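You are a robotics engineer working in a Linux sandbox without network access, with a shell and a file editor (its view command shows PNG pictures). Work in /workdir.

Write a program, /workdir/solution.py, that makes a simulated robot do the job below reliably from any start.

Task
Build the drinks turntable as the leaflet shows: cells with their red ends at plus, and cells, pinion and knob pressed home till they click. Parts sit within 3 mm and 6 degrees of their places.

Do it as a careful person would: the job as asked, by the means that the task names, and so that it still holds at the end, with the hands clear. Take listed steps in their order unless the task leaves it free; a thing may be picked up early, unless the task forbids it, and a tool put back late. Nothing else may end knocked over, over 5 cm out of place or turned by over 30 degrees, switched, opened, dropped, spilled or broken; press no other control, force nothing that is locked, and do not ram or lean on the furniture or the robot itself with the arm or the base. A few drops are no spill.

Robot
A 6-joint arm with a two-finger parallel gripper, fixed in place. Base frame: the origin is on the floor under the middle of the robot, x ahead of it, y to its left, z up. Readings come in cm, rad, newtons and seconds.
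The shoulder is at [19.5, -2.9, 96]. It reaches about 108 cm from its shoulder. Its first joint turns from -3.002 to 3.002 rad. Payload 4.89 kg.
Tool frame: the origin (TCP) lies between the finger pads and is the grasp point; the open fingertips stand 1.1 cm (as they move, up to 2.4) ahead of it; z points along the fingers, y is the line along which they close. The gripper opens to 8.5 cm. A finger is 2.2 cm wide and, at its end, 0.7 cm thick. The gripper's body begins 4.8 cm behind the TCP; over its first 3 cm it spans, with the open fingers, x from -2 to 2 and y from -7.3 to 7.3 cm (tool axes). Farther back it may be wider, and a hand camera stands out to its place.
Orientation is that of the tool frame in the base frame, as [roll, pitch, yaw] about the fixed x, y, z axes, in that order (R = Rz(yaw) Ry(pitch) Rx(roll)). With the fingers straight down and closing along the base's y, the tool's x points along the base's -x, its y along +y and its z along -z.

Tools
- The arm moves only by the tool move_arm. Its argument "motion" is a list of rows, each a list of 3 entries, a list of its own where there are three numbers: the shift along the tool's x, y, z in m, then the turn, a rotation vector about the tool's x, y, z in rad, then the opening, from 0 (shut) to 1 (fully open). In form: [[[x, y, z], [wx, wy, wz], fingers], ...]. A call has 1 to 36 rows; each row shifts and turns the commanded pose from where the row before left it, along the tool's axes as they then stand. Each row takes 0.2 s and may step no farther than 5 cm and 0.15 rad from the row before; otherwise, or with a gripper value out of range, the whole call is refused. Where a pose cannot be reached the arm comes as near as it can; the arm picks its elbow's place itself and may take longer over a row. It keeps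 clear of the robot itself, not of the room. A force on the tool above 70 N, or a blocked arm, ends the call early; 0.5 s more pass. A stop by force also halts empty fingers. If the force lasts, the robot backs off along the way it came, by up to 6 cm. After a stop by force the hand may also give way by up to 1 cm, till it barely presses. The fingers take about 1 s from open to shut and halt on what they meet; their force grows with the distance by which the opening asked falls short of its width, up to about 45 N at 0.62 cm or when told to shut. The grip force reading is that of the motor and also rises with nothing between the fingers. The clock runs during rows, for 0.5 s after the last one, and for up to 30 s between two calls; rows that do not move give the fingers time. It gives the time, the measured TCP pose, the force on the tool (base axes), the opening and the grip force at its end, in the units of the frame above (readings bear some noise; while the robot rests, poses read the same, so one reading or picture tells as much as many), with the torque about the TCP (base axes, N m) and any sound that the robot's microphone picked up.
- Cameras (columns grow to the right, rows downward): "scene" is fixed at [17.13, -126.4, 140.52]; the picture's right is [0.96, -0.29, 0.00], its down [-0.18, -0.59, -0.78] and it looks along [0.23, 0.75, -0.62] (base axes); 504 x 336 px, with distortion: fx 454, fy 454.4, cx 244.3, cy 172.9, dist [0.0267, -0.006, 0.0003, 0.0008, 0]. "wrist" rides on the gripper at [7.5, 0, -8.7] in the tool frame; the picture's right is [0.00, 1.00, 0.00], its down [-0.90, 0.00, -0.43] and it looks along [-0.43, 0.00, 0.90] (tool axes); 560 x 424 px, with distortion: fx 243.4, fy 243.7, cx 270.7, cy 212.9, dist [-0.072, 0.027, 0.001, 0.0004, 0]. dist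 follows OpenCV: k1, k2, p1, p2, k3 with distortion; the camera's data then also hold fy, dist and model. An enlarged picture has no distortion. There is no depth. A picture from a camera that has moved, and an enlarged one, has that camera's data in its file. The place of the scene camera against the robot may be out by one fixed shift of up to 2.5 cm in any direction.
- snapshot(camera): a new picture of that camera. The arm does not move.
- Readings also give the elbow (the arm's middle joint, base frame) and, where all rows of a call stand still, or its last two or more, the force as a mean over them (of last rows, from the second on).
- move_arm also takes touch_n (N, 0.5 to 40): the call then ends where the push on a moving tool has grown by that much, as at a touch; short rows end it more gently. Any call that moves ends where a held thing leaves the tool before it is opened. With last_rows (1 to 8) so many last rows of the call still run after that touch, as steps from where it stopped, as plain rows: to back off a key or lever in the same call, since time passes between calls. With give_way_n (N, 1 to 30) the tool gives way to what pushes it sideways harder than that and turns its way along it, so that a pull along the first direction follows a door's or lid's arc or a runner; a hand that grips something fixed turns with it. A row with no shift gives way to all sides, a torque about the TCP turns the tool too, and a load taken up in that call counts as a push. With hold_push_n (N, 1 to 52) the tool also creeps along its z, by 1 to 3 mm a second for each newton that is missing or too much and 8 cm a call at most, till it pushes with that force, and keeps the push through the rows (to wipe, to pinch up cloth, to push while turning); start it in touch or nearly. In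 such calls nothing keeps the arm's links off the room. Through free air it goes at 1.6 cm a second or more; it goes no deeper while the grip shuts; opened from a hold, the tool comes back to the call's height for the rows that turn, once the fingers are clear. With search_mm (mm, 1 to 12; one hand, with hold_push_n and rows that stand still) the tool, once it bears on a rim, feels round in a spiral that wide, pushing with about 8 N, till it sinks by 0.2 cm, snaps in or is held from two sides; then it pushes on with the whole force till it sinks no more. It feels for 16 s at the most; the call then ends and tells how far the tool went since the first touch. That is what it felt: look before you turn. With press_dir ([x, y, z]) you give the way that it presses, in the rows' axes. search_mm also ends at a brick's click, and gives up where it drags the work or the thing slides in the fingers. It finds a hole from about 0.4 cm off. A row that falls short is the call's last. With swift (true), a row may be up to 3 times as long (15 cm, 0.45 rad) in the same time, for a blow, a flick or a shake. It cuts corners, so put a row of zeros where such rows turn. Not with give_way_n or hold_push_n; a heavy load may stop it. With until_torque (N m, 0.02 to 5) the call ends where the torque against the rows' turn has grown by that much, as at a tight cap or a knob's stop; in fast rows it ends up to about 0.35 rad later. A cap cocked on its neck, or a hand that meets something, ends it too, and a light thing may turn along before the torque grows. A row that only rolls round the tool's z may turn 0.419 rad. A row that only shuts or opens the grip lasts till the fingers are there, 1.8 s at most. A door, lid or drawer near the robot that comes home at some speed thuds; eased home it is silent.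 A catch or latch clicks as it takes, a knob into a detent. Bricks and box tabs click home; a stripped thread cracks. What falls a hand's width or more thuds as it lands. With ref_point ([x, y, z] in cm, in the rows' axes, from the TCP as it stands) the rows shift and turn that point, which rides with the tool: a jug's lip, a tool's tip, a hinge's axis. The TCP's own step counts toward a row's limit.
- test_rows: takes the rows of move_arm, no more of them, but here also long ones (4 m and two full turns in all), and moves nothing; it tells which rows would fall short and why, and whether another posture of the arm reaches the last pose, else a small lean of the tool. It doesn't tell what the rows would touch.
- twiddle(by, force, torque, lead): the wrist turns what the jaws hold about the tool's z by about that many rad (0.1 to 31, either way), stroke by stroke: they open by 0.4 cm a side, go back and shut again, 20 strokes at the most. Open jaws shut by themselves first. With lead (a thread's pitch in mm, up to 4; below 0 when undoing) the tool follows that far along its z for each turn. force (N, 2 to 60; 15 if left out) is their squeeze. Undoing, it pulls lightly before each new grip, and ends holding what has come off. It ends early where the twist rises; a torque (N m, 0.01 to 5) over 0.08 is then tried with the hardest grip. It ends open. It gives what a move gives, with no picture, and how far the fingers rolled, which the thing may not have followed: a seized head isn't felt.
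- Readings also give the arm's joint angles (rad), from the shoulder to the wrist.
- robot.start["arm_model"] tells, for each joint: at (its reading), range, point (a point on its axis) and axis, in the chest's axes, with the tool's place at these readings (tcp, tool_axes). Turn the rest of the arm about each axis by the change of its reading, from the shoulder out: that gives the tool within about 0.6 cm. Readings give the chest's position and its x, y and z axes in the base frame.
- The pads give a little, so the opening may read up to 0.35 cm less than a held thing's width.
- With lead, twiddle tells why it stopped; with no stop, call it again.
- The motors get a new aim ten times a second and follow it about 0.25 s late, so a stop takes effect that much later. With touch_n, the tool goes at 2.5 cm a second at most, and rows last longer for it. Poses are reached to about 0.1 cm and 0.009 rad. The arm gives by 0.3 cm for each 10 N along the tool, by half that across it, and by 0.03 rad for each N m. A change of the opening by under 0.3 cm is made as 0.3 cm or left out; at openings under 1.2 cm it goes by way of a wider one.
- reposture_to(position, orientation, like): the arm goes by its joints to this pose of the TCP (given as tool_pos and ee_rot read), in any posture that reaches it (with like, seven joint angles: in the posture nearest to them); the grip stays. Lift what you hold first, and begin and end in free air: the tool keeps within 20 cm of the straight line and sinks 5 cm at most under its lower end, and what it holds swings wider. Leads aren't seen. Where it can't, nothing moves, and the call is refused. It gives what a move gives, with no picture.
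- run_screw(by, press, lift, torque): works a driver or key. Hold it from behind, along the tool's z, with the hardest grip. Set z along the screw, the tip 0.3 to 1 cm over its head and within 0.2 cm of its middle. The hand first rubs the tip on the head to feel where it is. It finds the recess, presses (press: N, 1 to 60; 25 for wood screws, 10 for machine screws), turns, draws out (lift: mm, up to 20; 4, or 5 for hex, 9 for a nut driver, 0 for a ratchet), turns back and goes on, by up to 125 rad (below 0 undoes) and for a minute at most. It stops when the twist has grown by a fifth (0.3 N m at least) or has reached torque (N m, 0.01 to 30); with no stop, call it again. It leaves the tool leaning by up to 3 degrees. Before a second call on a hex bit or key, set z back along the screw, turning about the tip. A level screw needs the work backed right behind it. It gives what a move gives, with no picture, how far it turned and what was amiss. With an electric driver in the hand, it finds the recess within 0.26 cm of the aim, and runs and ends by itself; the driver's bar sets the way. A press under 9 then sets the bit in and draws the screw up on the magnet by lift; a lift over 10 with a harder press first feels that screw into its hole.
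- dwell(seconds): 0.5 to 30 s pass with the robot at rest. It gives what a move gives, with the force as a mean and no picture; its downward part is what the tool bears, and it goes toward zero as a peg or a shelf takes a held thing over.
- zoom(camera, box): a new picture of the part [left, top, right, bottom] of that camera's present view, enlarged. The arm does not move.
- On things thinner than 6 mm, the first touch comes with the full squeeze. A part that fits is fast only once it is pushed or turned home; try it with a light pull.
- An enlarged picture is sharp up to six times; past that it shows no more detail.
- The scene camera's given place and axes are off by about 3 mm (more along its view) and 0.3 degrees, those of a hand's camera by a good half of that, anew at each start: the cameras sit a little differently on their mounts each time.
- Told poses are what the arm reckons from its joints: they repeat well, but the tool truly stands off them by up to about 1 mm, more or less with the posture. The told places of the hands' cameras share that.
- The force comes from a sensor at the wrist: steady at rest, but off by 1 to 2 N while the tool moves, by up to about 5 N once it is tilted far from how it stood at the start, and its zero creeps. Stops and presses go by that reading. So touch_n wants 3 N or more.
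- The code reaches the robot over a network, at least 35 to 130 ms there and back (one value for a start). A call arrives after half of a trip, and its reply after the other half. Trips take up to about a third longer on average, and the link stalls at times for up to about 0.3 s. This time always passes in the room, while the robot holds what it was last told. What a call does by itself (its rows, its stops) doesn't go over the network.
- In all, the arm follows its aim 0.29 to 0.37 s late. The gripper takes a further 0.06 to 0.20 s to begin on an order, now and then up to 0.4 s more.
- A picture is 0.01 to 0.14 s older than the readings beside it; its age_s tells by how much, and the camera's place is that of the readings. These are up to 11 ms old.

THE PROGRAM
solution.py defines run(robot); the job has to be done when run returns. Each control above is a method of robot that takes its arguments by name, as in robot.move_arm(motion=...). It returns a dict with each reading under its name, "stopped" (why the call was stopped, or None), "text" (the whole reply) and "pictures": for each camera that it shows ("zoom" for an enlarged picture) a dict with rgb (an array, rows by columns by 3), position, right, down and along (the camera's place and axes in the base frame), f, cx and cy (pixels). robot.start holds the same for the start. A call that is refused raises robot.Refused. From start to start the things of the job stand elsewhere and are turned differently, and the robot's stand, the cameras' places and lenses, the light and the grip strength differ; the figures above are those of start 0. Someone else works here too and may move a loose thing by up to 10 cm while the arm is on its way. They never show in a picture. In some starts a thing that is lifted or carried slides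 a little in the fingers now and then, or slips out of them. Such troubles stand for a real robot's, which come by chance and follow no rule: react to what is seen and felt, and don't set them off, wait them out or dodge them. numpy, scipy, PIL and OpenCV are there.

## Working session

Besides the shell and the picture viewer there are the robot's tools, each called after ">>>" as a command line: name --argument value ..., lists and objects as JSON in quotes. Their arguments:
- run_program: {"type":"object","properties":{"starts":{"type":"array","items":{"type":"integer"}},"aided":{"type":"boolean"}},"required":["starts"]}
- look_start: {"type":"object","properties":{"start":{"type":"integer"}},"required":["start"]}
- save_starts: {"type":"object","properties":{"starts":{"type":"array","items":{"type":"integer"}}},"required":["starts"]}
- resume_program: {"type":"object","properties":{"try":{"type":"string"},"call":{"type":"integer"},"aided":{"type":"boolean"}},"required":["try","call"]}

Start 0 reads:
time_s: 0.0
tool_pos: [6.8, -60.7, 108.24]
ee_rot: [3.141, 0.0, -3.14]
contact_force: [0.0, 0.0, 0.0]
wrist_torque: [0.0, 0.0, 0.0]
opening: 8.51
grip_force: 0.0
joint angles: [-1.78, 0.244, 0.0, 1.449, 1.695, 1.571, -1.782]
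elbow: [4.52, -10.2, 137.2]
chest position: [-0.01, -0.01, 96.01]
chest axes: [[1.0, 0.0004, 0.0], [-0.0004, 1.0, 0.0], [0.0, 0.0, 1.0]]
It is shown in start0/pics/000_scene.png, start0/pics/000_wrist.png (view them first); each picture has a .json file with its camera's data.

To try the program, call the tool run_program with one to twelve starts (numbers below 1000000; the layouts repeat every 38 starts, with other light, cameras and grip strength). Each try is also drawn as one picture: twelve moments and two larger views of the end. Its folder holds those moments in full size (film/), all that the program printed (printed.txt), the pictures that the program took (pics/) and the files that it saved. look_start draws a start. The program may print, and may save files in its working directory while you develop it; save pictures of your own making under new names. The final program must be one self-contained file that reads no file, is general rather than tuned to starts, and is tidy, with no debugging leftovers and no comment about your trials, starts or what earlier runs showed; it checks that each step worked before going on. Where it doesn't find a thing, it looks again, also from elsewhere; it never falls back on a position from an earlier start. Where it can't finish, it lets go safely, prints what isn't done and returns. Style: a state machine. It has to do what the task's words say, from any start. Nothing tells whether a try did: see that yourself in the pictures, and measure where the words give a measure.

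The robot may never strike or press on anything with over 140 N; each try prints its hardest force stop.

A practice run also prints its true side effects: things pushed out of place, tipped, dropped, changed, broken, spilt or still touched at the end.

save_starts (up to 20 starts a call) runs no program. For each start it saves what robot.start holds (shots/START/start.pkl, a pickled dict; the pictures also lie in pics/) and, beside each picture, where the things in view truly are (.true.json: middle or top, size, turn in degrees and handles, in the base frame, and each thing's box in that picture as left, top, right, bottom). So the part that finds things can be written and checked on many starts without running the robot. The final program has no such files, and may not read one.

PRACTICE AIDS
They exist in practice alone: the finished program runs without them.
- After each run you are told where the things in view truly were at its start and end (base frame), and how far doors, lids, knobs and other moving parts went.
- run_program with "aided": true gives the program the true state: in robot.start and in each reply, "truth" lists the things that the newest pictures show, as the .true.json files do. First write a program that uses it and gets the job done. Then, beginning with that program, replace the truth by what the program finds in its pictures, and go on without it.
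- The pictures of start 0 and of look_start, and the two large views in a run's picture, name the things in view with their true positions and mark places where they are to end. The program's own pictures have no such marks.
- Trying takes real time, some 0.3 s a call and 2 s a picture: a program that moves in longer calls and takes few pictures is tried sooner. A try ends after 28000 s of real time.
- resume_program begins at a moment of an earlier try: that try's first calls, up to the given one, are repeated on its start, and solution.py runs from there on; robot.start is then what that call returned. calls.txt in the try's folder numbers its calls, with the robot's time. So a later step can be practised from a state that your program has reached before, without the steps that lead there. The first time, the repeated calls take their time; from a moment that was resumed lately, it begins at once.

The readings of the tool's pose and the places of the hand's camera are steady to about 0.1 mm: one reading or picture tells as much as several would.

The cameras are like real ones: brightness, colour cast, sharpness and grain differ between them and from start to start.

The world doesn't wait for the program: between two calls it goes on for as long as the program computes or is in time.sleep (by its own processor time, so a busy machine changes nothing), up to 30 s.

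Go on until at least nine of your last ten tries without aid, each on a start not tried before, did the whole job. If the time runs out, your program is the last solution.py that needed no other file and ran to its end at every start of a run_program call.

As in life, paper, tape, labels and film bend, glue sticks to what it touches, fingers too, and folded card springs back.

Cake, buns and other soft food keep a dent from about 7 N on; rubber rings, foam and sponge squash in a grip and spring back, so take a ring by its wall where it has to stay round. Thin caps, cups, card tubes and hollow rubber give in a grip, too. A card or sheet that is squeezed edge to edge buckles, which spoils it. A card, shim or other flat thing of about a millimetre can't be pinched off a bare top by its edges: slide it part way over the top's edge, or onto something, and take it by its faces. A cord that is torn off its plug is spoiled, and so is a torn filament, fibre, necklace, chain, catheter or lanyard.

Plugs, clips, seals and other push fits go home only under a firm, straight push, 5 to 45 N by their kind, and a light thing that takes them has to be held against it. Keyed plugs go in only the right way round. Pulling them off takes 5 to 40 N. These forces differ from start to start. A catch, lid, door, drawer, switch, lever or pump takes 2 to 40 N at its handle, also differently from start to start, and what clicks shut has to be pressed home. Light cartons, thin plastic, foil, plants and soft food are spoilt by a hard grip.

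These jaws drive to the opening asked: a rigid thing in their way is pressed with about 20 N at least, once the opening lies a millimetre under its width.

```bash
cd /workdir; ls -laR . | head -50; cat start0/pics/*.json; nproc; python3 -V
```

```text
.:
total 16
drwxr-xr-x  4 agent agent 4096 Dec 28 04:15 .
drwxr-xr-x 22 root  root  4096 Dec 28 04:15 ..
drwxr-xr-x  2 agent agent 4096 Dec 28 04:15 pics
drwxr-xr-x  3 agent agent 4096 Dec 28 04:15 start0

./pics:
total 8
drwxr-xr-x 2 agent agent 4096 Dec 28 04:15 .
drwxr-xr-x 4 agent agent 4096 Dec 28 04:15 ..

./start0:
total 12
drwxr-xr-x 3 agent agent 4096 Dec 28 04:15 .
drwxr-xr-x 4 agent agent 4096 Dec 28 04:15 ..
drwxr-xr-x 2 agent agent 4096 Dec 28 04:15 pics

./start0/pics:
total 596
drwxr-xr-x 2 agent agent   4096 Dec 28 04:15 .
drwxr-xr-x 3 agent agent   4096 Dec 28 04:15 ..
-rw-r--r-- 1 agent agent    274 Jan  1  1970 000_scene.json
-rw-r--r-- 1 agent agent 302729 Jan  1  1970 000_scene.png
-rw-r--r-- 1 agent agent    269 Jan  1  1970 000_wrist.json
-rw-r--r-- 1 agent agent 289233 Jan  1  1970 000_wrist.png
{"position": [17.13, -126.4, 140.52], "right": [0.9557, -0.2945, 0.0], "down": [-0.1831, -0.5943, -0.7831], "along": [0.2306, 0.7484, -0.6219], "f": 454.0, "cx": 244.3, "cy": 172.9, "fy": 454.4, "dist": [0.0267, -0.006, 0.0003, 0.0008, 0], "model": "radial", "age_s": 0.074}{"position": [-0.76, -60.71, 116.88], "right": [-0.0023, 1.0, 0.0003], "down": [0.9027, 0.0019, 0.4304], "along": [0.4304, 0.0013, -0.9027], "f": 243.4, "cx": 270.7, "cy": 212.9, "fy": 243.7, "dist": [-0.072, 0.027, 0.001, 0.0004, 0], "model": "radial", "age_s": 0.049}2
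Python 3.13.15
```

View /workdir/start0/pics/000_scene.png

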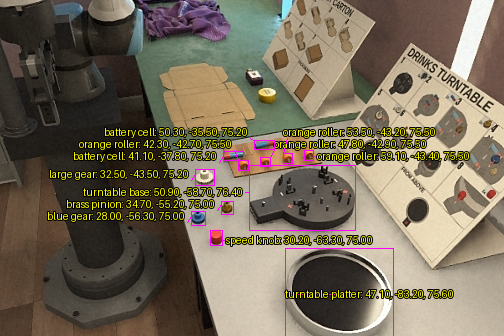

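View /workdir/start0/pics/000_wrist.png

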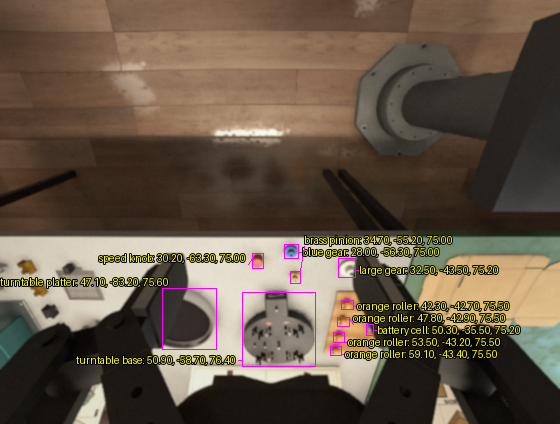

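>>> save_starts --starts '[0,1,2,3,4,5,6,7,8,9,10,11,12,13,14,15,16,17,18,19]'

```text
shots/0: start.pkl, pics/000_scene.true.json, pics/000_wrist.true.json
shots/1: start.pkl, pics/000_scene.true.json, pics/000_wrist.true.json
shots/2: start.pkl, pics/000_scene.true.json, pics/000_wrist.true.json
shots/3: start.pkl, pics/000_scene.true.json, pics/000_wrist.true.json
shots/4: start.pkl, pics/000_scene.true.json, pics/000_wrist.true.json
shots/5: start.pkl, pics/000_scene.true.json, pics/000_wrist.true.json
shots/6: start.pkl, pics/000_scene.true.json, pics/000_wrist.true.json
shots/7: start.pkl, pics/000_scene.true.json, pics/000_wrist.true.json
shots/8: start.pkl, pics/000_scene.true.json, pics/000_wrist.true.json
shots/9: start.pkl, pics/000_scene.true.json, pics/000_wrist.true.json
shots/10: start.pkl, pics/000_scene.true.json, pics/000_wrist.true.json
shots/11: start.pkl, pics/000_scene.true.json, pics/000_wrist.true.json
shots/12: start.pkl, pics/000_scene.true.json, pics/000_wrist.true.json
shots/13: start.pkl, pics/000_scene.true.json, pics/000_wrist.true.json
shots/14: start.pkl, pics/000_scene.true.json, pics/000_wrist.true.json
shots/15: start.pkl, pics/000_scene.true.json, pics/000_wrist.true.json
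shots/16: start.pkl, pics/000_scene.true.json, pics/000_wrist.true.json
shots/17: start.pkl, pics/000_scene.true.json, pics/000_wrist.true.json
shots/18: start.pkl, pics/000_scene.true.json, pics/000_wrist.true.json
shots/19: start.pkl, pics/000_scene.true.json, pics/000_wrist.true.json
```

>>> look_start --start 1

```text
time_s: 0.0
tool_pos: [4.54, -55.95, 98.9]
ee_rot: [-3.141, 0.0, -3.142]
contact_force: [0.0, 0.0, 0.0]
wrist_torque: [0.0, 0.0, 0.0]
opening: 8.52
grip_force: 0.0
joint angles: [-1.838, 0.188, 0.0, 1.765, 1.953, 1.571, -1.838]
elbow: [4.59, -7.89, 137.71]
chest position: [-0.01, -0.01, 95.98]
chest axes: [[1.0, 0.0004, 0.0], [-0.0004, 1.0, 0.0], [0.0, 0.0, 1.0]]
pictures: runs/002_start1/pics/000_scene.png, runs/002_start1/pics/000_wrist.png
```

```bash
cd /workdir; cat shots/0/pics/000_scene.true.json; echo; cat shots/0/pics/000_wrist.true.json; echo; python3 -c "
import pickle
d=pickle.load(open('shots/0/start.pkl','rb'))
for k,v in d.items():
    if k=='pictures':
        for c,p in v.items(): print(c,{a:(b if a!='rgb' else b.shape) for a,b in p.items()})
    else: print(k,v)
"; ls -R runs shots/0
```

```text
{"time_s": 0.0, "things": [{"name": "turntable base", "centre": [50.9, -58.7, 76.4], "size": [18.0, 23.2, 4.9], "yaw": -87.0, "tilt": 0, "foot_top_z": [74.0, 78.9], "box": [249, 165, 355, 230]}, {"name": "large gear", "centre": [32.5, -43.5, 75.2], "size": [4.1, 4.1, 2.5], "yaw": -51.0, "tilt": 0, "foot_top_z": [74.0, 76.5], "box": [195, 169, 214, 185]}, {"name": "blue gear", "centre": [28.0, -56.3, 75.0], "size": [2.7, 2.7, 2.0], "yaw": -25.0, "tilt": 0, "foot_top_z": [74.0, 76.0], "box": [191, 211, 205, 225]}, {"name": "orange roller", "centre": [42.3, -42.7, 75.5], "size": [2.1, 2.1, 2.6], "yaw": 178.0, "tilt": 90, "foot_top_z": [74.4,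 76.7], "box": [238, 160, 248, 170]}, {"name": "orange roller", "centre": [47.8, -42.9, 75.5], "size": [2.1, 2.1, 2.6], "yaw": -2.0, "tilt": 90, "foot_top_z": [74.4, 76.7], "box": [260, 157, 270, 166]}, {"name": "orange roller", "centre": [53.5, -43.2, 75.5], "size": [2.1, 2.1, 2.6], "yaw": 178.0, "tilt": 90, "foot_top_z": [74.4, 76.7], "box": [283, 153, 292, 163]}, {"name": "orange roller", "centre": [59.1, -43.4, 75.5], "size": [2.1, 2.1, 2.6], "yaw": 178.0, "tilt": 90, "foot_top_z": [74.4, 76.7], "box": [304, 150, 313, 160]}, {"name": "turntable platter", "centre": [47.1, -83.2, 75.6], "size": [18.0, 18.0, 3.2], "yaw": 177.0, "tilt": 0, "foot_top_z": [74.0, 77.2], "box": [285, 248, 393, 345]}, {"name": "brass pinion", "centre": [34.7, -55.2, 75.0], "size": [2.1, 2.1, 2.0], "yaw": -37.0, "tilt": 0, "foot_top_z": [74.0, 76.0], "box": [221, 201, 233, 214]}, {"name": "speed knob", "centre": [30.2, -63.3, 75.0], "size": [2.4, 2.4, 2.0], "yaw": 110.0, "tilt": 0, "foot_top_z": [74.0, 76.0], "box": [210, 230, 222, 245]}, {"name": "battery cell", "centre": [41.1, -37.8, 75.2], "size": [5.0, 1.4, 1.5], "yaw": 175.0, "tilt": 11, "foot_top_z": [74.4, 76.1], "box": [223, 151, 243, 160]}, {"name": "battery cell", "centre": [50.3, -35.5, 75.2], "size": [5.0, 1.4, 1.5], "yaw": 4.0, "tilt": 11, "foot_top_z": [74.4, 76.1], "box": [254, 140, 274, 149]}]}
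{"time_s": 0.0, "things": [{"name": "turntable base", "centre": [50.9, -58.7, 76.4], "size": [18.0, 23.2, 4.9], "yaw": -87.0, "tilt": 0, "foot_top_z": [74.0, 78.9], "box": [242, 292, 315, 366]}, {"name": "large gear", "centre": [32.5, -43.5, 75.2], "size": [4.1, 4.1, 2.5], "yaw": -51.0, "tilt": 0, "foot_top_z": [74.0, 76.5], "box": [338, 258, 355, 277]}, {"name": "blue gear", "centre": [28.0, -56.3, 75.0], "size": [2.7, 2.7, 2.0], "yaw": -25.0, "tilt": 0, "foot_top_z": [74.0, 76.0], "box": [284, 244, 298, 258]}, {"name": "orange roller", "centre": [42.3, -42.7, 75.5], "size": [2.1, 2.1, 2.6], "yaw": 178.0, "tilt": 90, "foot_top_z": [74.4, 76.7], "box": [341, 300, 353, 309]}, {"name": "orange roller", "centre": [47.8, -42.9, 75.5], "size": [2.1, 2.1, 2.6], "yaw": -2.0, "tilt": 90, "foot_top_z": [74.4, 76.7], "box": [337, 317, 349, 326]}, {"name": "orange roller", "centre": [53.5, -43.2, 75.5], "size": [2.1, 2.1, 2.6], "yaw": 178.0, "tilt": 90, "foot_top_z": [74.4, 76.7], "box": [333, 332, 344, 342]}, {"name": "orange roller", "centre": [59.1, -43.4, 75.5], "size": [2.1, 2.1, 2.6], "yaw": 178.0, "tilt": 90, "foot_top_z": [74.4, 76.7], "box": [330, 346, 341, 355]}, {"name": "turntable platter", "centre": [47.1, -83.2, 75.6], "size": [18.0, 18.0, 3.2], "yaw": 177.0, "tilt": 0, "foot_top_z": [74.0, 77.2], "box": [162, 288, 216, 349]}, {"name": "brass pinion", "centre": [34.7, -55.2, 75.0], "size": [2.1, 2.1, 2.0], "yaw": -37.0, "tilt": 0, "foot_top_z": [74.0, 76.0], "box": [290, 271, 300, 283]}, {"name": "speed knob", "centre": [30.2, -63.3, 75.0], "size": [2.4, 2.4, 2.0], "yaw": 110.0, "tilt": 0, "foot_top_z": [74.0, 76.0], "box": [252, 253, 263, 268]}, {"name": "battery cell", "centre": [41.1, -37.8, 75.2], "size": [5.0, 1.4, 1.5], "yaw": 175.0, "tilt": 11, "foot_top_z": [74.4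, 76.1]}, {"name": "battery cell", "centre": [50.3, -35.5, 75.2], "size": [5.0, 1.4, 1.5], "yaw": 4.0, "tilt": 11, "foot_top_z": [74.4, 76.1], "box": [366, 324, 373, 335]}]}
stopped None
text time_s: 0.0
tool_pos: [6.8, -60.7, 108.24]
ee_rot: [3.141, 0.0, -3.14]
contact_force: [0.0, 0.0, 0.0]
wrist_torque: [0.0, 0.0, 0.0]
opening: 8.51
grip_force: 0.0
joint angles: [-1.78, 0.244, 0.0, 1.449, 1.695, 1.571, -1.782]
elbow: [4.52, -10.2, 137.2]
chest position: [-0.01, -0.01, 96.01]
chest axes: [[1.0, 0.0004, 0.0], [-0.0004, 1.0, 0.0], [0.0, 0.0, 1.0]]
time_s 0.0
tool_pos [6.8, -60.7, 108.24]
ee_rot [3.141, 0.0, -3.14]
contact_force [0.0, 0.0, 0.0]
wrist_torque [0.0, 0.0, 0.0]
opening 8.51
grip_force 0.0
joint angles [-1.78, 0.244, 0.0, 1.449, 1.695, 1.571, -1.782]
elbow [4.52, -10.2, 137.2]
chest position [-0.01, -0.01, 96.01]
chest axes [[1.0, 0.0004, 0.0], [-0.0004, 1.0, 0.0], [0.0, 0.0, 1.0]]
scene {'position': array([  17.13, -126.4 ,  140.52]), 'right': array([ 0.9557, -0.2945,  0.    ]), 'down': array([-0.1831, -0.5943, -0.7831]), 'along': array([ 0.2306,  0.7484, -0.6219]), 'f': 454.0, 'cx': 244.3, 'cy': 172.9, 'fy': 454.4, 'dist': array([ 0.0267, -0.006 ,  0.0003,  0.0008,  0.    ]), 'model': 'radial', 'age_s': 0.074, 'rgb': (336, 504, 3)}
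wrist {'position': array([ -0.76, -60.71, 116.88]), 'right': array([-2.3e-03,  1.0e+00,  3.0e-04]), 'down': array([0.9027, 0.0019, 0.4304]), 'along': array([ 0.4304,  0.0013, -0.9027]), 'f': 243.4, 'cx': 270.7, 'cy': 212.9, 'fy': 243.7, 'dist': array([-0.072 ,  0.027 ,  0.001 ,  0.0004,  0.    ]), 'model': 'radial', 'age_s': 0.049, 'rgb': (424, 560, 3)}
arm_model {'at': [-1.78041, 0.2447, 0.0, 1.44915, 1.69384, 1.5708, -1.78128], 'range': [[-2.96706, 2.96706], [-1.65806, 1.95477], [0.0, 0.0], [0.03491, 2.86234], [-1.15192, 4.76475], [-2.96706, 2.96706], [-3.05433, 3.05433]], 'point': [[6.0, 0.0, 0.0], [19.5, -2.87, 0.0], [19.5, -2.87, 0.0], [4.54, -10.22, 41.23], [-3.56, -48.27, 36.42], [8.86, -50.91, 36.42], [6.78, -60.69, 26.42]], 'axis': [[0.0, 0.0, 1.0], [0.9781, -0.2082, 0.0], [0.0, 0.0, 0.0], [0.9781, -0.2082, 0.0], [-0.9781, 0.2082, 0.0], [0.2082, 0.9781, 0.0], [0.0, 0.0, -1.0]], 'slides': [False, False, False, False, False, False, False], 'tcp': [6.78, -60.69, 12.22], 'tool_axes': [[-1.0, -0.0008, 0.0], [-0.0008, 1.0, 0.0], [0.0, 0.0, -1.0]]}
runs:
002_start1

runs/002_start1:
pics

runs/002_start1/pics:
000_scene.json
000_scene.png
000_wrist.json
000_wrist.png

shots/0:
pics
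start.pkl

shots/0/pics:
000_scene.json
000_scene.png
000_scene.true.json
000_wrist.json
000_wrist.png
000_wrist.true.json
```

```bash
cd /workdir; mkdir -p tmp; python3 -c "
import pickle,numpy as np,cv2
ims=[]
for i in range(20):
    d=pickle.load(open(f'shots/{i}/start.pkl','rb'))
    im=d['pictures']['scene']['rgb']; print(i,im.shape,d['tool_pos'],d['ee_rot'],d['pictures']['scene']['position'],d['pictures']['scene']['f'],d['pictures']['wrist']['rgb'].shape,d['pictures']['wrist']['f'],d['chest position'] if 'chest position' in d else '')
    ims.append(cv2.resize(im,(504,336)))
M=np.vstack([np.hstack(ims[r*3:r*3+3]) for r in range(4)])
cv2.imwrite('tmp/m.png',M[:,:,::-1])
"
```

```text
0 (336, 504, 3) [6.8, -60.7, 108.24] [3.141, 0.0, -3.14] [  17.13 -126.4   140.52] 454.0 (424, 560, 3) 243.4 [-0.01, -0.01, 96.01]
1 (336, 504, 3) [4.54, -55.95, 98.9] [-3.141, 0.0, -3.142] [  -1.07 -139.15  135.83] 456.7 (424, 560, 3) 243.4 [-0.01, -0.01, 95.98]
2 (336, 504, 3) [40.63, -24.41, 108.42] [-3.142, 0.0, -3.14] [   1.37 -120.71  141.61] 374.9 (424, 560, 3) 243.4 [-0.01, -0.0, 95.99]
3 (336, 504, 3) [1.81, -50.89, 106.55] [3.141, 0.0, -3.14] [ 13.11 -11.93 166.02] 420.1 (424, 560, 3) 243.4 [0.01, -0.0, 96.0]
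4 (336, 504, 3) [5.58, -46.21, 99.83] [-3.142, 0.0, -3.14] [ 81.62  -6.8  142.69] 400.9 (424, 560, 3) 243.4 [0.01, -0.01, 96.02]
5 (336, 504, 3) [37.05, -28.17, 104.36] [3.14, 0.002, -3.141] [  12.53 -102.41  145.57] 456.7 (424, 560, 3) 243.4 [0.02, -0.0, 95.98]
6 (336, 504, 3) [55.7, -22.27, 109.31] [-3.14, 0.0, -3.14] [  2.86 -26.46 166.28] 456.7 (424, 560, 3) 243.4 [-0.01, -0.01, 96.01]
7 (336, 504, 3) [59.65, -11.56, 105.15] [-3.141, 0.0, 3.141] [ -23.78 -126.23  188.46] 456.7 (424, 560, 3) 243.4 [0.01, -0.0, 95.99]
8 (336, 504, 3) [4.52, -63.16, 104.25] [3.142, 0.0, -3.14] [  35.08 -124.05  152.24] 380.6 (424, 560, 3) 243.4 [0.0, 0.0, 95.99]
9 (336, 504, 3) [55.6, -7.29, 106.0] [3.141, 0.0, 3.142] [102.43 -68.21 148.43] 412.6 (424, 560, 3) 243.4 [-0.01, 0.01, 96.01]
10 (336, 504, 3) [48.98, -35.83, 100.7] [-3.142, 0.0, 3.141] [  21.06 -106.72  158.93] 441.7 (424, 560, 3) 243.4 [-0.01, 0.01, 95.99]
11 (336, 504, 3) [56.75, -7.24, 99.17] [-3.141, 0.0, -3.142] [  19.86 -114.95  162.74] 407.1 (424, 560, 3) 243.4 [0.02, -0.0, 95.99]
12 (336, 504, 3) [54.54, 12.75, 102.84] [-3.141, 0.0, 3.142] [102.45 -96.49 155.75] 456.7 (424, 560, 3) 243.4 [-0.0, 0.01, 96.0]
13 (336, 504, 3) [46.57, -38.74, 108.92] [3.141, 0.0, 3.141] [  23.18 -127.42  143.14] 436.3 (424, 560, 3) 243.4 [0.01, 0.0, 96.0]
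14 (336, 504, 3) [53.1, -31.06, 107.45] [-3.141, 0.002, 3.141] [   4.57 -130.98  143.2 ] 425.0 (424, 560, 3) 243.4 [-0.01, -0.01, 96.01]
15 (336, 504, 3) [53.71, -20.16, 103.55] [-3.141, 0.0, -3.14] [ -0.85 -94.34 158.  ] 441.0 (424, 560, 3) 243.4 [0.01, 0.0, 96.01]
16 (336, 504, 3) [15.65, -57.92, 98.82] [-3.141, 0.0, -3.141] [ -19.82 -150.67  152.29] 456.7 (424, 560, 3) 243.4 [-0.01, -0.01, 96.0]
17 (336, 504, 3) [17.97, 47.32, 107.56] [-3.141, 0.0, -3.142] [ 10.25 -10.36 148.11] 455.5 (424, 560, 3) 243.4 [-0.01, 0.0, 96.01]
18 (336, 504, 3) [-0.19, -53.24, 104.45] [3.141, 0.0, 3.142] [  -0.64 -141.26  135.63] 456.7 (424, 560, 3) 243.4 [0.01, -0.02, 96.01]
19 (336, 504, 3) [38.34, -29.19, 100.83] [-3.142, 0.0, -3.141] [ -11.33 -120.73  145.09] 456.7 (424, 560, 3) 243.4 [0.0, -0.02, 96.03]
```

View /workdir/tmp/m.png

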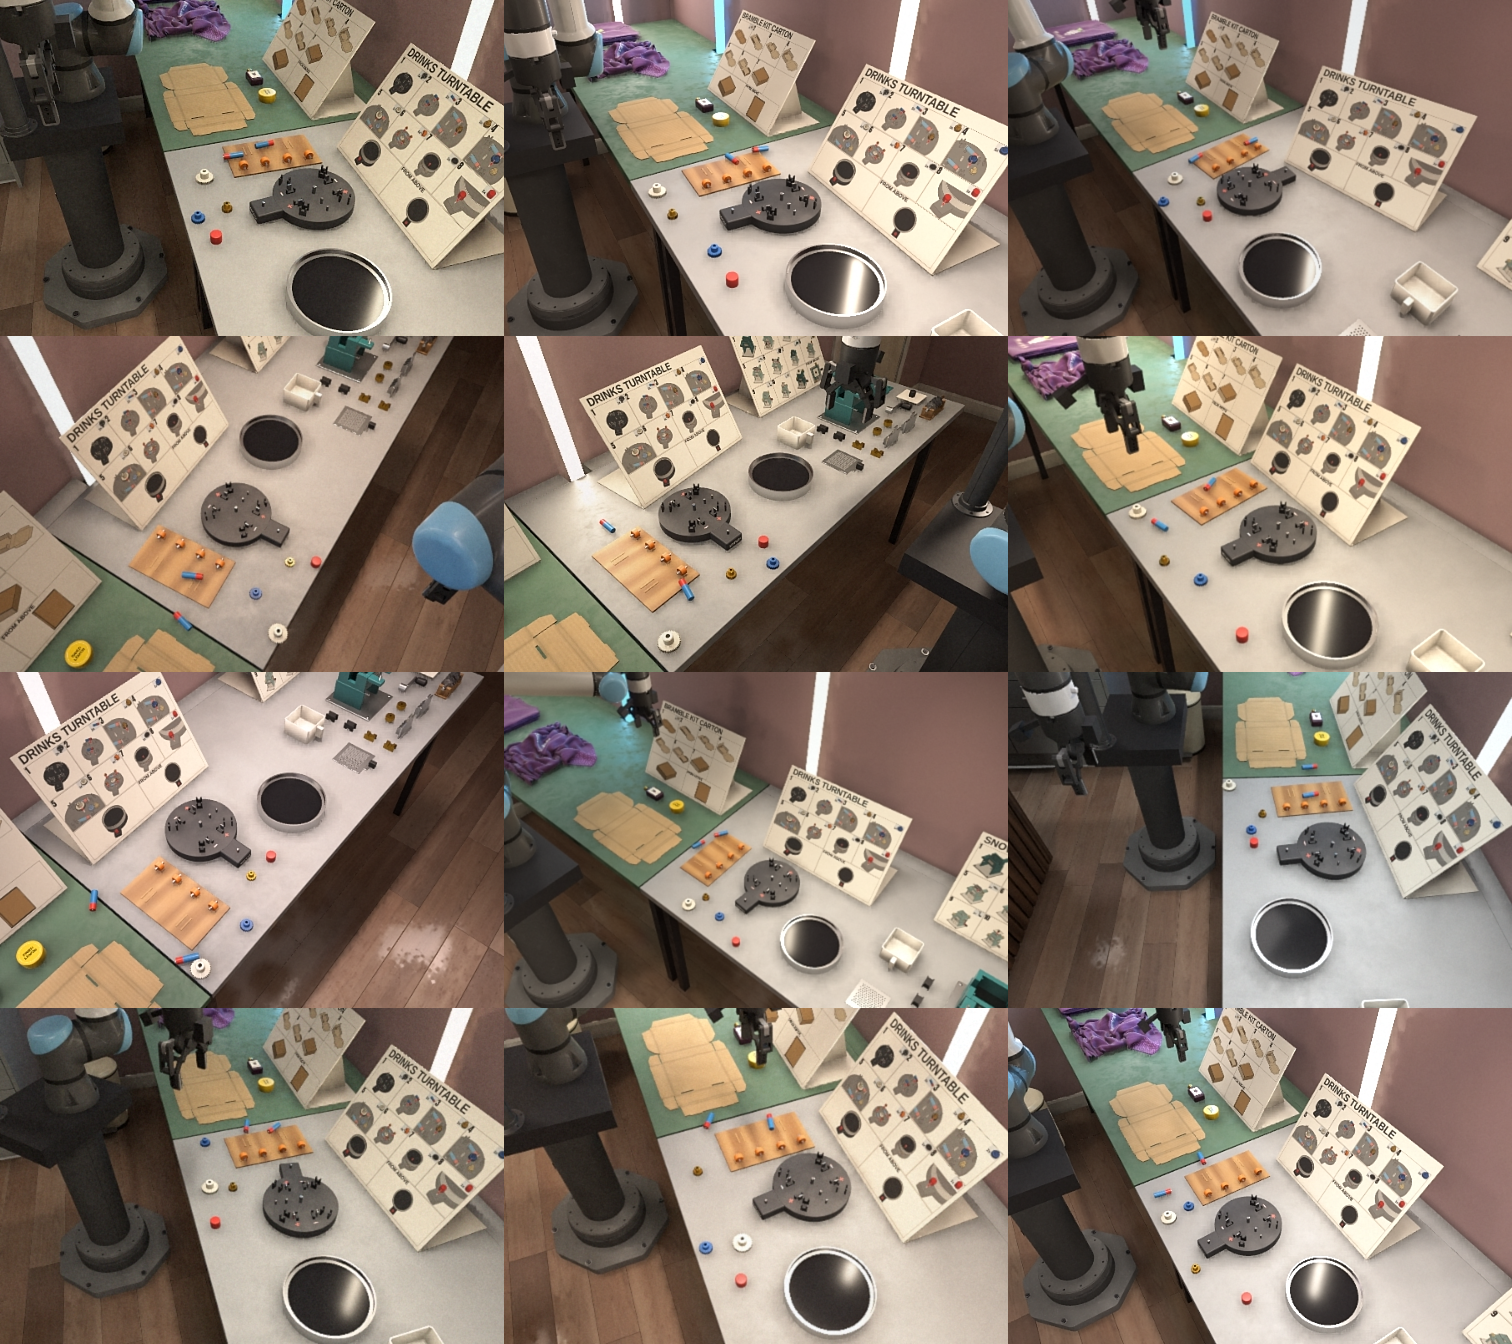

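>>> save_starts --starts '[20,21,22,23,24,25,26,27,28,29,30,31,32,33,34,35,36,37]'

```text
shots/20: start.pkl, pics/000_scene.true.json, pics/000_wrist.true.json
shots/21: start.pkl, pics/000_scene.true.json, pics/000_wrist.true.json
shots/22: start.pkl, pics/000_scene.true.json, pics/000_wrist.true.json
shots/23: start.pkl, pics/000_scene.true.json, pics/000_wrist.true.json
shots/24: start.pkl, pics/000_scene.true.json, pics/000_wrist.true.json
shots/25: start.pkl, pics/000_scene.true.json, pics/000_wrist.true.json
shots/26: start.pkl, pics/000_scene.true.json, pics/000_wrist.true.json
shots/27: start.pkl, pics/000_scene.true.json, pics/000_wrist.true.json
shots/28: start.pkl, pics/000_scene.true.json, pics/000_wrist.true.json
shots/29: start.pkl, pics/000_scene.true.json, pics/000_wrist.true.json
shots/30: start.pkl, pics/000_scene.true.json, pics/000_wrist.true.json
shots/31: start.pkl, pics/000_scene.true.json, pics/000_wrist.true.json
shots/32: start.pkl, pics/000_scene.true.json, pics/000_wrist.true.json
shots/33: start.pkl, pics/000_scene.true.json, pics/000_wrist.true.json
shots/34: start.pkl, pics/000_scene.true.json, pics/000_wrist.true.json
shots/35: start.pkl, pics/000_scene.true.json, pics/000_wrist.true.json
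shots/36: start.pkl, pics/000_scene.true.json, pics/000_wrist.true.json
shots/37: start.pkl, pics/000_scene.true.json, pics/000_wrist.true.json
```

```bash
cd /workdir; python3 -c "
import pickle,json,numpy as np
for i in range(38):
    d=pickle.load(open(f'shots/{i}/start.pkl','rb'))
    T={}
    seen=[]
    for c in ('scene','wrist'):
        for t in json.load(open(f'shots/{i}/pics/000_{c}.true.json'))['things']:
            k=(t['name'],tuple(t['centre']))
            if k not in seen: seen.append(k); T.setdefault(t['name'],[]).append(t)
    s=f'{i:2d} sh{d[\"arm_model\"][\"point\"][0]} '
    s=f'{i:2d} '
    for n,ab in (('turntable base','B'),('turntable platter','P'),('large gear','L'),('blue gear','b'),('brass pinion','p'),('speed knob','k')):
        for t in T.get(n,[]): s+=f'{ab}({t[\"centre\"][0]:.0f},{t[\"centre\"][1]:.0f},{t[\"yaw\"]:.0f}) '
    s+=' z%.1f '%T['turntable base'][0]['foot_top_z'][0]
    for t in T.get('battery cell',[]): s+=f'c({t[\"centre\"][0]:.0f},{t[\"centre\"][1]:.0f},{t[\"centre\"][2]},{t[\"yaw\"]:.0f},t{t[\"tilt\"]}) '
    r=T['orange roller']; s+=f'R{len(r)}({r[0][\"centre\"][0]:.0f},{r[0][\"centre\"][1]:.0f},{r[0][\"yaw\"]:.0f})'
    s+=str([n for n in T if n not in ('turntable base','turntable platter','large gear','blue gear','brass pinion','speed knob','battery cell','orange roller')])
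    print(s)
"
python3 -c "
import pickle,json,numpy as np
for i in range(38):
    d=pickle.load(open(f'/workdir/shots/{i}/start.pkl','rb'))
    p=d['pictures']['scene'];w=d['pictures']['wrist']
    print(i,d['tool_pos'],d['joint angles'],p['position'],p['f'],w['f'],w['cx'],w['cy'],d['arm_model']['point'][:2])
"
```

```text
 0 B(51,-59,-87) P(47,-83,177) L(32,-44,-51) b(28,-56,-25) p(35,-55,-37) k(30,-63,110)  z74.0 c(41,-38,75.2,175,t11) c(50,-36,75.2,4,t11) R4(42,-43,178)[]
 1 B(44,-68,-95) P(42,-94,83) L(24,-48,-119) b(27,-74,59) p(24,-59,-55) k(27,-83,-74)  z74.0 c(47,-44,75.2,-83,t0) c(56,-43,75.2,-178,t11) R4(36,-52,177)['carton left front ear']
 2 B(50,-58,86) P(37,-83,38) L(33,-41,94) b(26,-48,35) p(34,-53,-80) k(33,-59,-61)  z74.0 c(43,-36,75.2,15,t11) c(62,-38,75.2,-180,t11) R4(45,-44,-175)['carton inner wall', 'carton wall top', 'carton front wall', 'carton left front ear']
 3 B(42,-58,-88) P(50,-84,97) L(21,-38,42) b(30,-43,45) p(27,-54,137) k(22,-57,123)  z74.0 c(40,-29,74.7,-12,t13) c(45,-39,75.4,-156,t4) R4(41,-45,-176)[]
 4 B(36,-65,179) P(9,-61,138) L(62,-45,122) b(34,-43,180) p(42,-48,107) k(31,-48,-121)  z74.0 c(52,-52,75.0,-106,t99) c(52,-80,74.7,-90,t0) R4(50,-56,91)['snow screen', 'brass bearing', 'snow drawer']
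 5 B(62,-41,-92) P(57,-67,160) L(42,-14,-67) b(43,-42,-20) p(39,-33,-5) k(42,-59,162)  z74.0 c(44,-22,74.7,104,t143) c(62,-15,75.2,-149,t0) R4(55,-24,-173)['parts board', 'carton inner wall', 'carton left front ear', 'carton wall top']
 6 B(52,-73,-90) P(42,-95,-169) L(30,-47,-101) b(29,-61,53) p(36,-71,152) k(36,-78,-83)  z74.0 c(34,-47,74.7,53,t109) c(60,-43,74.7,134,t173) R4(38,-59,-179)['leaflet', 'yellow tin', 'purple flask', 'carton right side']
 7 B(50,-72,-96) P(42,-95,-179) L(30,-57,8) b(33,-67,-127) p(36,-59,-180) k(29,-77,-71)  z74.0 c(51,-41,74.7,-13,t0) c(59,-44,75.2,151,t11) R4(42,-54,-180)['leaflet', 'purple flask', 'yellow tin', 'carton right back ear']
 8 B(56,-62,-85) P(45,-86,121) L(32,-34,129) b(38,-52,101) p(42,-46,-41) k(39,-58,104)  z74.0 c(57,-39,75.2,12,t11) c(58,-26,74.7,5,t31) R4(49,-45,-175)[]
 9 B(80,-1,-145) P(96,-23,-42) L(58,-8,60) b(48,7,-72) p(64,-5,-64) k(66,-17,-60)  z74.0 c(55,19,74.7,-67,t29) c(62,22,75.2,-102,t11) R4(61,6,-135)['parts board', 'carton inner wall', 'carton left front ear', 'carton wall top']
10 B(53,-58,-84) P(48,-82,-179) L(35,-66,2) b(28,-64,-60) p(32,-44,47) k(32,-74,-50)  z74.0 c(39,-29,74.7,-127,t35) c(54,-35,75.2,76,t11) R4(42,-44,180)['parts board', 'carton inner wall', 'carton wall top', 'carton right front ear']
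11 B(49,-60,-87) P(57,-86,-149) L(34,-46,16) b(41,-45,101) p(34,-64,-36) k(41,-77,-89)  z74.0 c(36,-37,74.7,-8,t0) c(52,-30,74.7,-96,t24) R4(47,-44,180)['carton right side', 'yellow tin', 'carton right back ear', 'purple flask']
12 B(71,14,133) P(90,-2,-102) L(40,19,-33) b(49,13,106) p(67,-3,-3) k(73,-11,10)  z74.0 c(52,28,75.4,-65,t5) c(60,39,75.2,-126,t0) R4(57,20,-128)['parts board', 'carton inner wall', 'carton wall top', 'carton front wall']
13 B(49,-54,-90) P(54,-81,-16) L(30,-35,-26) b(33,-58,-163) p(30,-46,87) k(39,-68,18)  z74.0 c(43,-43,74.7,2,t0) c(51,-26,74.7,46,t146) R4(42,-39,-180)['parts board', 'carton inner wall', 'carton wall top', 'carton right front ear']
14 B(50,-62,-100) P(39,-86,13) L(35,-40,108) b(34,-64,-178) p(34,-49,-13) k(29,-71,34)  z74.0 c(51,-40,75.2,-11,t0) c(68,-33,74.7,13,t0) R4(44,-44,179)['parts board', 'carton right front ear', 'carton inner wall', 'carton wall top']
15 B(47,-53,-91) P(50,-80,-2) L(30,-35,162) b(32,-43,-89) p(31,-51,122) k(36,-69,-136)  z74.0 c(42,-27,75.2,81,t37) c(50,-29,75.2,-77,t11) R4(41,-38,178)['carton right front ear', 'yellow tin', 'carton inner wall', 'carton wall top']
16 B(44,-63,-97) P(48,-86,5) L(27,-58,-81) b(26,-35,-174) p(23,-48,17) k(31,-81,160)  z74.0 c(38,-34,75.2,-164,t11) c(68,-39,74.7,-28,t0) R4(33,-43,166)['parts board']
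17 B(66,55,-2) P(92,50,-64) L(35,38,59) b(64,37,-8) p(58,36,113) k(78,34,10)  z74.0 c(38,49,74.7,110,t171) c(41,74,74.7,133,t0) R4(52,47,-92)['carton', 'carton front wall', 'carton wall top', 'carton right side']
18 B(44,-70,-99) P(47,-95,68) L(29,-50,75) b(23,-56,-26) p(24,-61,-170) k(27,-74,105)  z74.0 c(45,-44,75.2,-72,t11) c(64,-49,74.7,149,t0) R4(37,-54,-180)[]
19 B(45,-63,-92) P(47,-92,81) L(27,-52,-175) b(31,-81,90) p(29,-59,60) k(31,-76,-33)  z74.0 c(27,-44,74.7,-55,t68) c(45,-42,75.3,-167,t3) R4(34,-48,-178)['carton inner wall', 'carton wall top', 'carton front wall', 'carton right front ear']
20 B(58,-59,-88) P(57,-82,-176) L(35,-36,164) b(37,-54,-72) p(37,-62,21) k(40,-68,-138)  z74.0 c(45,-36,75.2,-17,t11) c(63,-39,75.2,0,t11) R4(46,-42,178)['carton left front ear', 'carton inner wall', 'carton wall top', 'carton front wall']
21 B(45,65,9) P(71,60,-92) L(27,44,169) b(66,44,112) p(39,44,-104) k(50,47,118)  z74.0 c(21,55,75.4,121,t3) c(18,60,75.1,-166,t8) R4(30,52,-90)['parts board']
22 B(44,-64,-90) P(48,-89,166) L(30,-40,31) b(27,-60,-136) p(23,-67,-11) k(26,-76,-11)  z74.0 c(40,-37,74.7,176,t0) c(59,-39,74.7,129,t180) R4(37,-49,-180)[]
23 B(60,56,-1) P(82,53,-174) L(42,36,17) b(53,37,66) p(47,36,143) k(64,35,92)  z74.0 c(37,60,75.2,-6,t0) c(28,69,74.7,97,t0) R4(43,48,-99)[]
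24 B(46,-60,-88) P(44,-85,13) L(27,-41,7) b(31,-57,-3) p(26,-47,-110) k(24,-71,104)  z74.0 c(51,-32,74.7,180,t0) c(66,-37,74.7,9,t0) R4(36,-45,178)['parts board']
25 B(65,57,-5) P(91,52,-115) L(39,38,172) b(63,39,-61) p(71,42,-99) k(80,36,-134)  z74.0 c(42,49,75.2,-1,t3) c(44,62,75.3,-130,t2) R4(49,46,-91)['carton left front ear', 'carton inner wall', 'carton wall top', 'carton left side']
26 B(47,-66,-90) P(46,-91,-135) L(28,-59,-102) b(26,-44,115) p(25,-74,0) k(30,-81,175)  z74.0 c(40,-42,75.2,-156,t11) c(47,-43,75.2,-107,t3) R4(39,-52,-180)['carton inner wall', 'carton wall top', 'carton front wall', 'carton left front ear']
27 B(56,-63,-77) P(58,-86,-12) L(39,-46,-62) b(33,-56,31) p(38,-61,145) k(39,-66,120)  z74.0 c(53,-39,75.3,33,t2) c(72,-45,74.7,-90,t90) R4(49,-47,-175)['carton right front ear', 'yellow tin', 'carton right side', 'carton front wall']
28 B(55,-58,-95) P(48,-82,-62) L(38,-31,-135) b(34,-42,-112) p(35,-54,60) k(39,-59,19)  z74.0 c(40,-40,74.7,-52,t87) c(59,-34,75.3,-152,t2) R4(49,-41,-170)['yellow tin', 'carton right side', 'leaflet', 'purple flask']
29 B(56,-54,-86) P(50,-80,78) L(35,-33,13) b(40,-65,-95) p(39,-60,23) k(33,-75,-97)  z74.0 c(39,-45,74.7,-68,t0) c(55,-32,75.2,-11,t0) R4(46,-39,-177)['parts board', 'carton inner wall', 'carton left front ear', 'carton wall top']
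30 B(50,-59,-94) P(42,-85,128) L(33,-36,-95) b(27,-67,-62) p(32,-50,155) k(32,-64,91)  z74.0 c(40,-38,75.2,-114,t0) c(60,-34,75.2,94,t11) R4(40,-44,179)['parts board', 'carton inner wall', 'carton wall top', 'carton front wall']
31 B(57,-59,-85) P(59,-86,-177) L(36,-35,-105) b(40,-54,-151) p(38,-65,-59) k(36,-76,-83)  z74.0 c(47,-36,75.2,46,t0) c(55,-32,75.1,94,t8) R4(47,-44,-176)['carton inner wall', 'carton wall top', 'parts board', 'carton front wall']
32 B(42,-54,-90) P(46,-78,76) L(31,-39,37) b(28,-69,-85) p(26,-46,91) k(24,-62,-123)  z74.0 c(41,-30,75.2,100,t11) c(58,-26,74.7,178,t72) R4(42,-40,179)['carton right front ear', 'yellow tin', 'carton wall top', 'carton inner wall']
33 B(42,-69,-88) P(39,-93,139) L(28,-44,141) b(24,-55,-25) p(30,-55,94) k(24,-73,85)  z74.0 c(51,-45,75.3,138,t3) c(58,-66,74.7,-71,t0) R4(37,-54,-180)['parts board', 'carton right front ear', 'carton inner wall', 'yellow tin']
34 B(58,-60,-89) P(51,-81,177) L(35,-56,138) b(36,-39,45) p(38,-47,66) k(43,-65,-37)  z74.0 c(50,-32,74.7,-135,t2) c(65,-30,74.7,-102,t4) R4(47,-47,-180)[]
35 B(52,57,-6) P(75,63,90) L(25,40,179) b(36,42,-84) p(44,41,-142) k(65,47,166)  z74.0 c(30,43,74.7,54,t134) c(28,68,75.2,87,t11) R4(34,50,-93)['carton', 'carton left side', 'carton front wall', 'carton back wall']
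36 B(46,-70,-90) P(39,-92,171) L(27,-49,121) b(30,-73,57) p(28,-61,83) k(25,-70,83)  z74.0 c(45,-48,75.2,159,t11) c(58,-48,75.0,-162,t68) R4(36,-53,173)['carton right front ear', 'yellow tin', 'carton right side', 'carton front wall']
37 B(47,-67,163) P(45,-93,-98) L(28,-56,-102) b(31,-78,30) p(31,-69,47) k(26,-69,136)  z74.0 c(39,-38,75.2,-2,t0) c(46,-38,75.2,15,t0) R4(36,-48,178)['carton inner wall', 'carton wall top', 'carton front wall', 'carton right front ear']
0 [6.8, -60.7, 108.24] [-1.78, 0.244, 0.0, 1.449, 1.695, 1.571, -1.782] [  17.13 -126.4   140.52] 454.0 243.4 270.7 212.9 [[6.0, 0.0, 0.0], [19.5, -2.87, 0.0]]
1 [4.54, -55.95, 98.9] [-1.838, 0.188, 0.0, 1.765, 1.953, 1.571, -1.838] [  -1.07 -139.15  135.83] 456.7 243.4 270.7 212.9 [[6.0, 0.0, 0.0], [19.31, -3.65, 0.0]]
2 [40.63, -24.41, 108.42] [-0.937, -0.206, 0.0, 1.904, 1.698, 1.571, -0.937] [   1.37 -120.71  141.61] 374.9 243.4 270.7 212.9 [[6.0, 0.0, 0.0], [17.12, 8.18, 0.0]]
3 [1.81, -50.89, 106.55] [-1.918, 0.019, 0.0, 1.751, 1.77, 1.571, -1.92] [ 13.11 -11.93 166.02] 420.1 243.4 270.7 212.9 [[6.0, 0.0, 0.0], [18.97, -4.71, 0.0]]
4 [5.58, -46.21, 99.83] [-1.874, -0.052, 0.0, 1.998, 1.946, 1.571, -1.876] [ 81.62  -6.8  142.69] 400.9 243.4 270.7 212.9 [[6.0, 0.0, 0.0], [19.17, -4.12, 0.0]]
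5 [37.05, -28.17, 104.36] [-1.063, -0.199, 0.0, 2.004, 1.805, 1.569, -1.063] [  12.53 -102.41  145.57] 456.7 243.4 270.7 212.9 [[6.0, 0.0, 0.0], [18.06, 6.71, 0.0]]
6 [55.7, -22.27, 109.31] [-0.67, 0.091, 0.0, 1.602, 1.695, 1.573, -0.67] [  2.86 -26.46 166.28] 456.7 243.4 270.7 212.9 [[6.0, 0.0, 0.0], [14.57, 10.82, 0.0]]
7 [59.65, -11.56, 105.15] [-0.459, 0.119, 0.0, 1.681, 1.799, 1.571, -0.461] [ -23.78 -126.23  188.46] 456.7 243.4 270.7 212.9 [[6.0, 0.0, 0.0], [12.12, 12.37, 0.0]]
8 [4.52, -63.16, 104.25] [-1.808, 0.319, 0.0, 1.456, 1.775, 1.571, -1.81] [  35.08 -124.05  152.24] 380.6 243.4 270.7 212.9 [[6.0, 0.0, 0.0], [19.41, -3.25, 0.0]]
9 [55.6, -7.29, 106.0] [-0.415, 0.0, 0.0, 1.785, 1.784, 1.571, -0.415] [102.43 -68.21 148.43] 412.6 243.4 270.7 212.9 [[6.0, 0.0, 0.0], [11.58, 12.62, 0.0]]
10 [48.98, -35.83, 100.7] [-0.937, 0.175, 0.0, 1.735, 1.908, 1.571, -0.935] [  21.06 -106.72  158.93] 441.7 243.4 270.7 212.9 [[6.0, 0.0, 0.0], [17.12, 8.18, 0.0]]
11 [56.75, -7.24, 99.17] [-0.407, 0.077, 0.0, 1.887, 1.963, 1.571, -0.407] [  19.86 -114.95  162.74] 407.1 243.4 270.7 212.9 [[6.0, 0.0, 0.0], [11.45, 12.68, 0.0]]
12 [54.54, 12.75, 102.84] [-0.014, 0.021, 0.0, 1.847, 1.868, 1.571, -0.012] [102.45 -96.49 155.75] 456.7 243.4 270.7 212.9 [[6.0, 0.0, 0.0], [6.18, 13.8, 0.0]]
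13 [46.57, -38.74, 108.92] [-1.004, 0.133, 0.0, 1.566, 1.698, 1.571, -1.004] [  23.18 -127.42  143.14] 436.3 243.4 270.7 212.9 [[6.0, 0.0, 0.0], [17.64, 7.41, 0.0]]
14 [53.1, -31.06, 107.45] [-0.824, 0.143, 0.0, 1.592, 1.737, 1.569, -0.824] [   4.57 -130.98  143.2 ] 425.0 243.4 270.7 212.9 [[6.0, 0.0, 0.0], [16.13, 9.37, 0.0]]
15 [53.71, -20.16, 103.55] [-0.661, 0.054, 0.0, 1.792, 1.847, 1.571, -0.663] [ -0.85 -94.34 158.  ] 441.0 243.4 270.7 212.9 [[6.0, 0.0, 0.0], [14.48, 10.89, 0.0]]
16 [15.65, -57.92, 98.82] [-1.637, 0.251, 0.0, 1.688, 1.939, 1.571, -1.637] [ -19.82 -150.67  152.29] 456.7 243.4 270.7 212.9 [[6.0, 0.0, 0.0], [19.77, -0.91, 0.0]]
17 [17.97, 47.32, 107.56] [1.045, -0.04, 0.0, 1.782, 1.742, 1.571, 1.045] [ 10.25 -10.36 148.11] 455.5 243.4 270.7 212.9 [[6.0, 0.0, 0.0], [-5.94, 6.92, 0.0]]
18 [-0.19, -53.24, 104.45] [-1.939, 0.093, 0.0, 1.728, 1.82, 1.571, -1.941] [  -0.64 -141.26  135.63] 456.7 243.4 270.7 212.9 [[6.0, 0.0, 0.0], [18.87, -4.98, 0.0]]
19 [38.34, -29.19, 100.83] [-1.047, -0.129, 0.0, 2.042, 1.911, 1.571, -1.047] [ -11.33 -120.73  145.09] 456.7 243.4 270.7 212.9 [[6.0, 0.0, 0.0], [17.95, 6.9, 0.0]]
20 [24.44, -36.11, 106.54] [-1.433, -0.248, 0.0, 1.983, 1.737, 1.574, -1.433] [  -3.66 -133.15  174.58] 456.7 243.4 270.7 212.9 [[6.0, 0.0, 0.0], [19.67, 1.89, 0.0]]
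21 [40.69, 33.43, 104.87] [0.485, -0.042, 0.0, 1.854, 1.812, 1.569, 0.487] [104.16  19.46 145.95] 449.0 243.4 270.7 212.9 [[6.0, 0.0, 0.0], [-0.43, 12.21, 0.0]]
22 [-5.1, -55.81, 104.06] [-2.005, 0.173, 0.0, 1.646, 1.819, 1.571, -2.005] [  28.23 -126.05  157.77] 417.6 243.4 270.7 212.9 [[6.0, 0.0, 0.0], [18.52, -5.81, 0.0]]
23 [52.36, 19.94, 108.46] [0.138, -0.002, 0.0, 1.723, 1.719, 1.571, 0.138] [153.66   7.93 161.52] 456.7 243.4 270.7 212.9 [[6.0, 0.0, 0.0], [4.1, 13.67, 0.0]]
24 [14.92, -52.62, 105.89] [-1.658, 0.079, 0.0, 1.705, 1.784, 1.571, -1.658] [ -36.67 -134.3   166.45] 456.7 243.4 270.7 212.9 [[6.0, 0.0, 0.0], [19.75, -1.2, 0.0]]
25 [42.06, 18.25, 102.24] [0.131, -0.225, 0.0, 2.079, 1.854, 1.573, 0.131] [132.28  18.36 144.16] 456.7 243.4 270.7 212.9 [[6.0, 0.0, 0.0], [4.19, 13.68, 0.0]]
26 [36.02, -27.33, 102.06] [-1.075, -0.22, 0.0, 2.08, 1.862, 1.571, -1.075] [-23.48 -20.71 144.28] 456.7 243.4 270.7 212.9 [[6.0, 0.0, 0.0], [18.14, 6.56, 0.0]]
27 [57.86, -18.84, 104.65] [-0.593, 0.129, 0.0, 1.681, 1.81, 1.571, -0.595] [  14.83 -117.98  152.65] 407.7 243.4 270.7 212.9 [[6.0, 0.0, 0.0], [13.72, 11.44, 0.0]]
28 [59.6, -3.38, 106.41] [-0.316, 0.084, 0.0, 1.686, 1.77, 1.571, -0.316] [  26.68 -117.    153.58] 318.5 243.4 270.7 212.9 [[6.0, 0.0, 0.0], [10.29, 13.12, 0.0]]
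29 [31.08, -47.5, 100.51] [-1.337, 0.124, 0.0, 1.798, 1.922, 1.571, -1.339] [   7.09 -116.76  144.15] 456.7 243.4 270.7 212.9 [[6.0, 0.0, 0.0], [19.43, 3.19, 0.0]]
30 [46.24, -36.12, 100.56] [-0.983, 0.131, 0.0, 1.787, 1.918, 1.571, -0.984] [  30.18 -136.36  136.74] 418.3 243.4 270.7 212.9 [[6.0, 0.0, 0.0], [17.48, 7.66, 0.0]]
31 [47.66, -30.24, 100.43] [-0.892, 0.072, 0.0, 1.859, 1.93, 1.571, -0.892] [   5.54 -105.87  160.27] 452.1 243.4 270.7 212.9 [[6.0, 0.0, 0.0], [16.74, 8.67, 0.0]]
32 [47.37, -16.75, 104.82] [-0.689, -0.131, 0.0, 1.937, 1.806, 1.571, -0.689] [  -7.1  -111.58  146.65] 456.7 243.4 270.7 212.9 [[6.0, 0.0, 0.0], [14.78, 10.65, 0.0]]
33 [50.94, -39.54, 108.35] [-0.948, 0.223, 0.0, 1.475, 1.7, 1.573, -0.948] [  11.58 -142.83  135.2 ] 400.4 243.4 270.7 212.9 [[6.0, 0.0, 0.0], [17.2, 8.06, 0.0]]
34 [14.12, -47.2, 101.86] [-1.684, -0.03, 0.0, 1.923, 1.895, 1.573, -1.684] [  34.14 -127.44  140.87] 448.2 243.4 270.7 212.9 [[6.0, 0.0, 0.0], [19.71, -1.55, 0.0]]
35 [-0.31, 48.18, 104.93] [1.422, -0.031, 0.0, 1.843, 1.812, 1.571, 1.422] [107.74  33.58 154.29] 363.2 243.4 270.7 212.9 [[6.0, 0.0, 0.0], [-7.65, 2.05, 0.0]]
36 [46.78, -28.67, 105.18] [-0.885, -0.003, 0.0, 1.808, 1.806, 1.571, -0.885] [  -6.12 -125.95  145.27] 410.1 243.4 270.7 212.9 [[6.0, 0.0, 0.0], [16.68, 8.74, 0.0]]
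37 [39.02, -32.17, 104.42] [-1.068, -0.091, 0.0, 1.913, 1.82, 1.569, -1.068] [  19.12 -141.97  135.61] 440.4 243.4 270.7 212.9 [[6.0, 0.0, 0.0], [18.1, 6.64, 0.0]]
```

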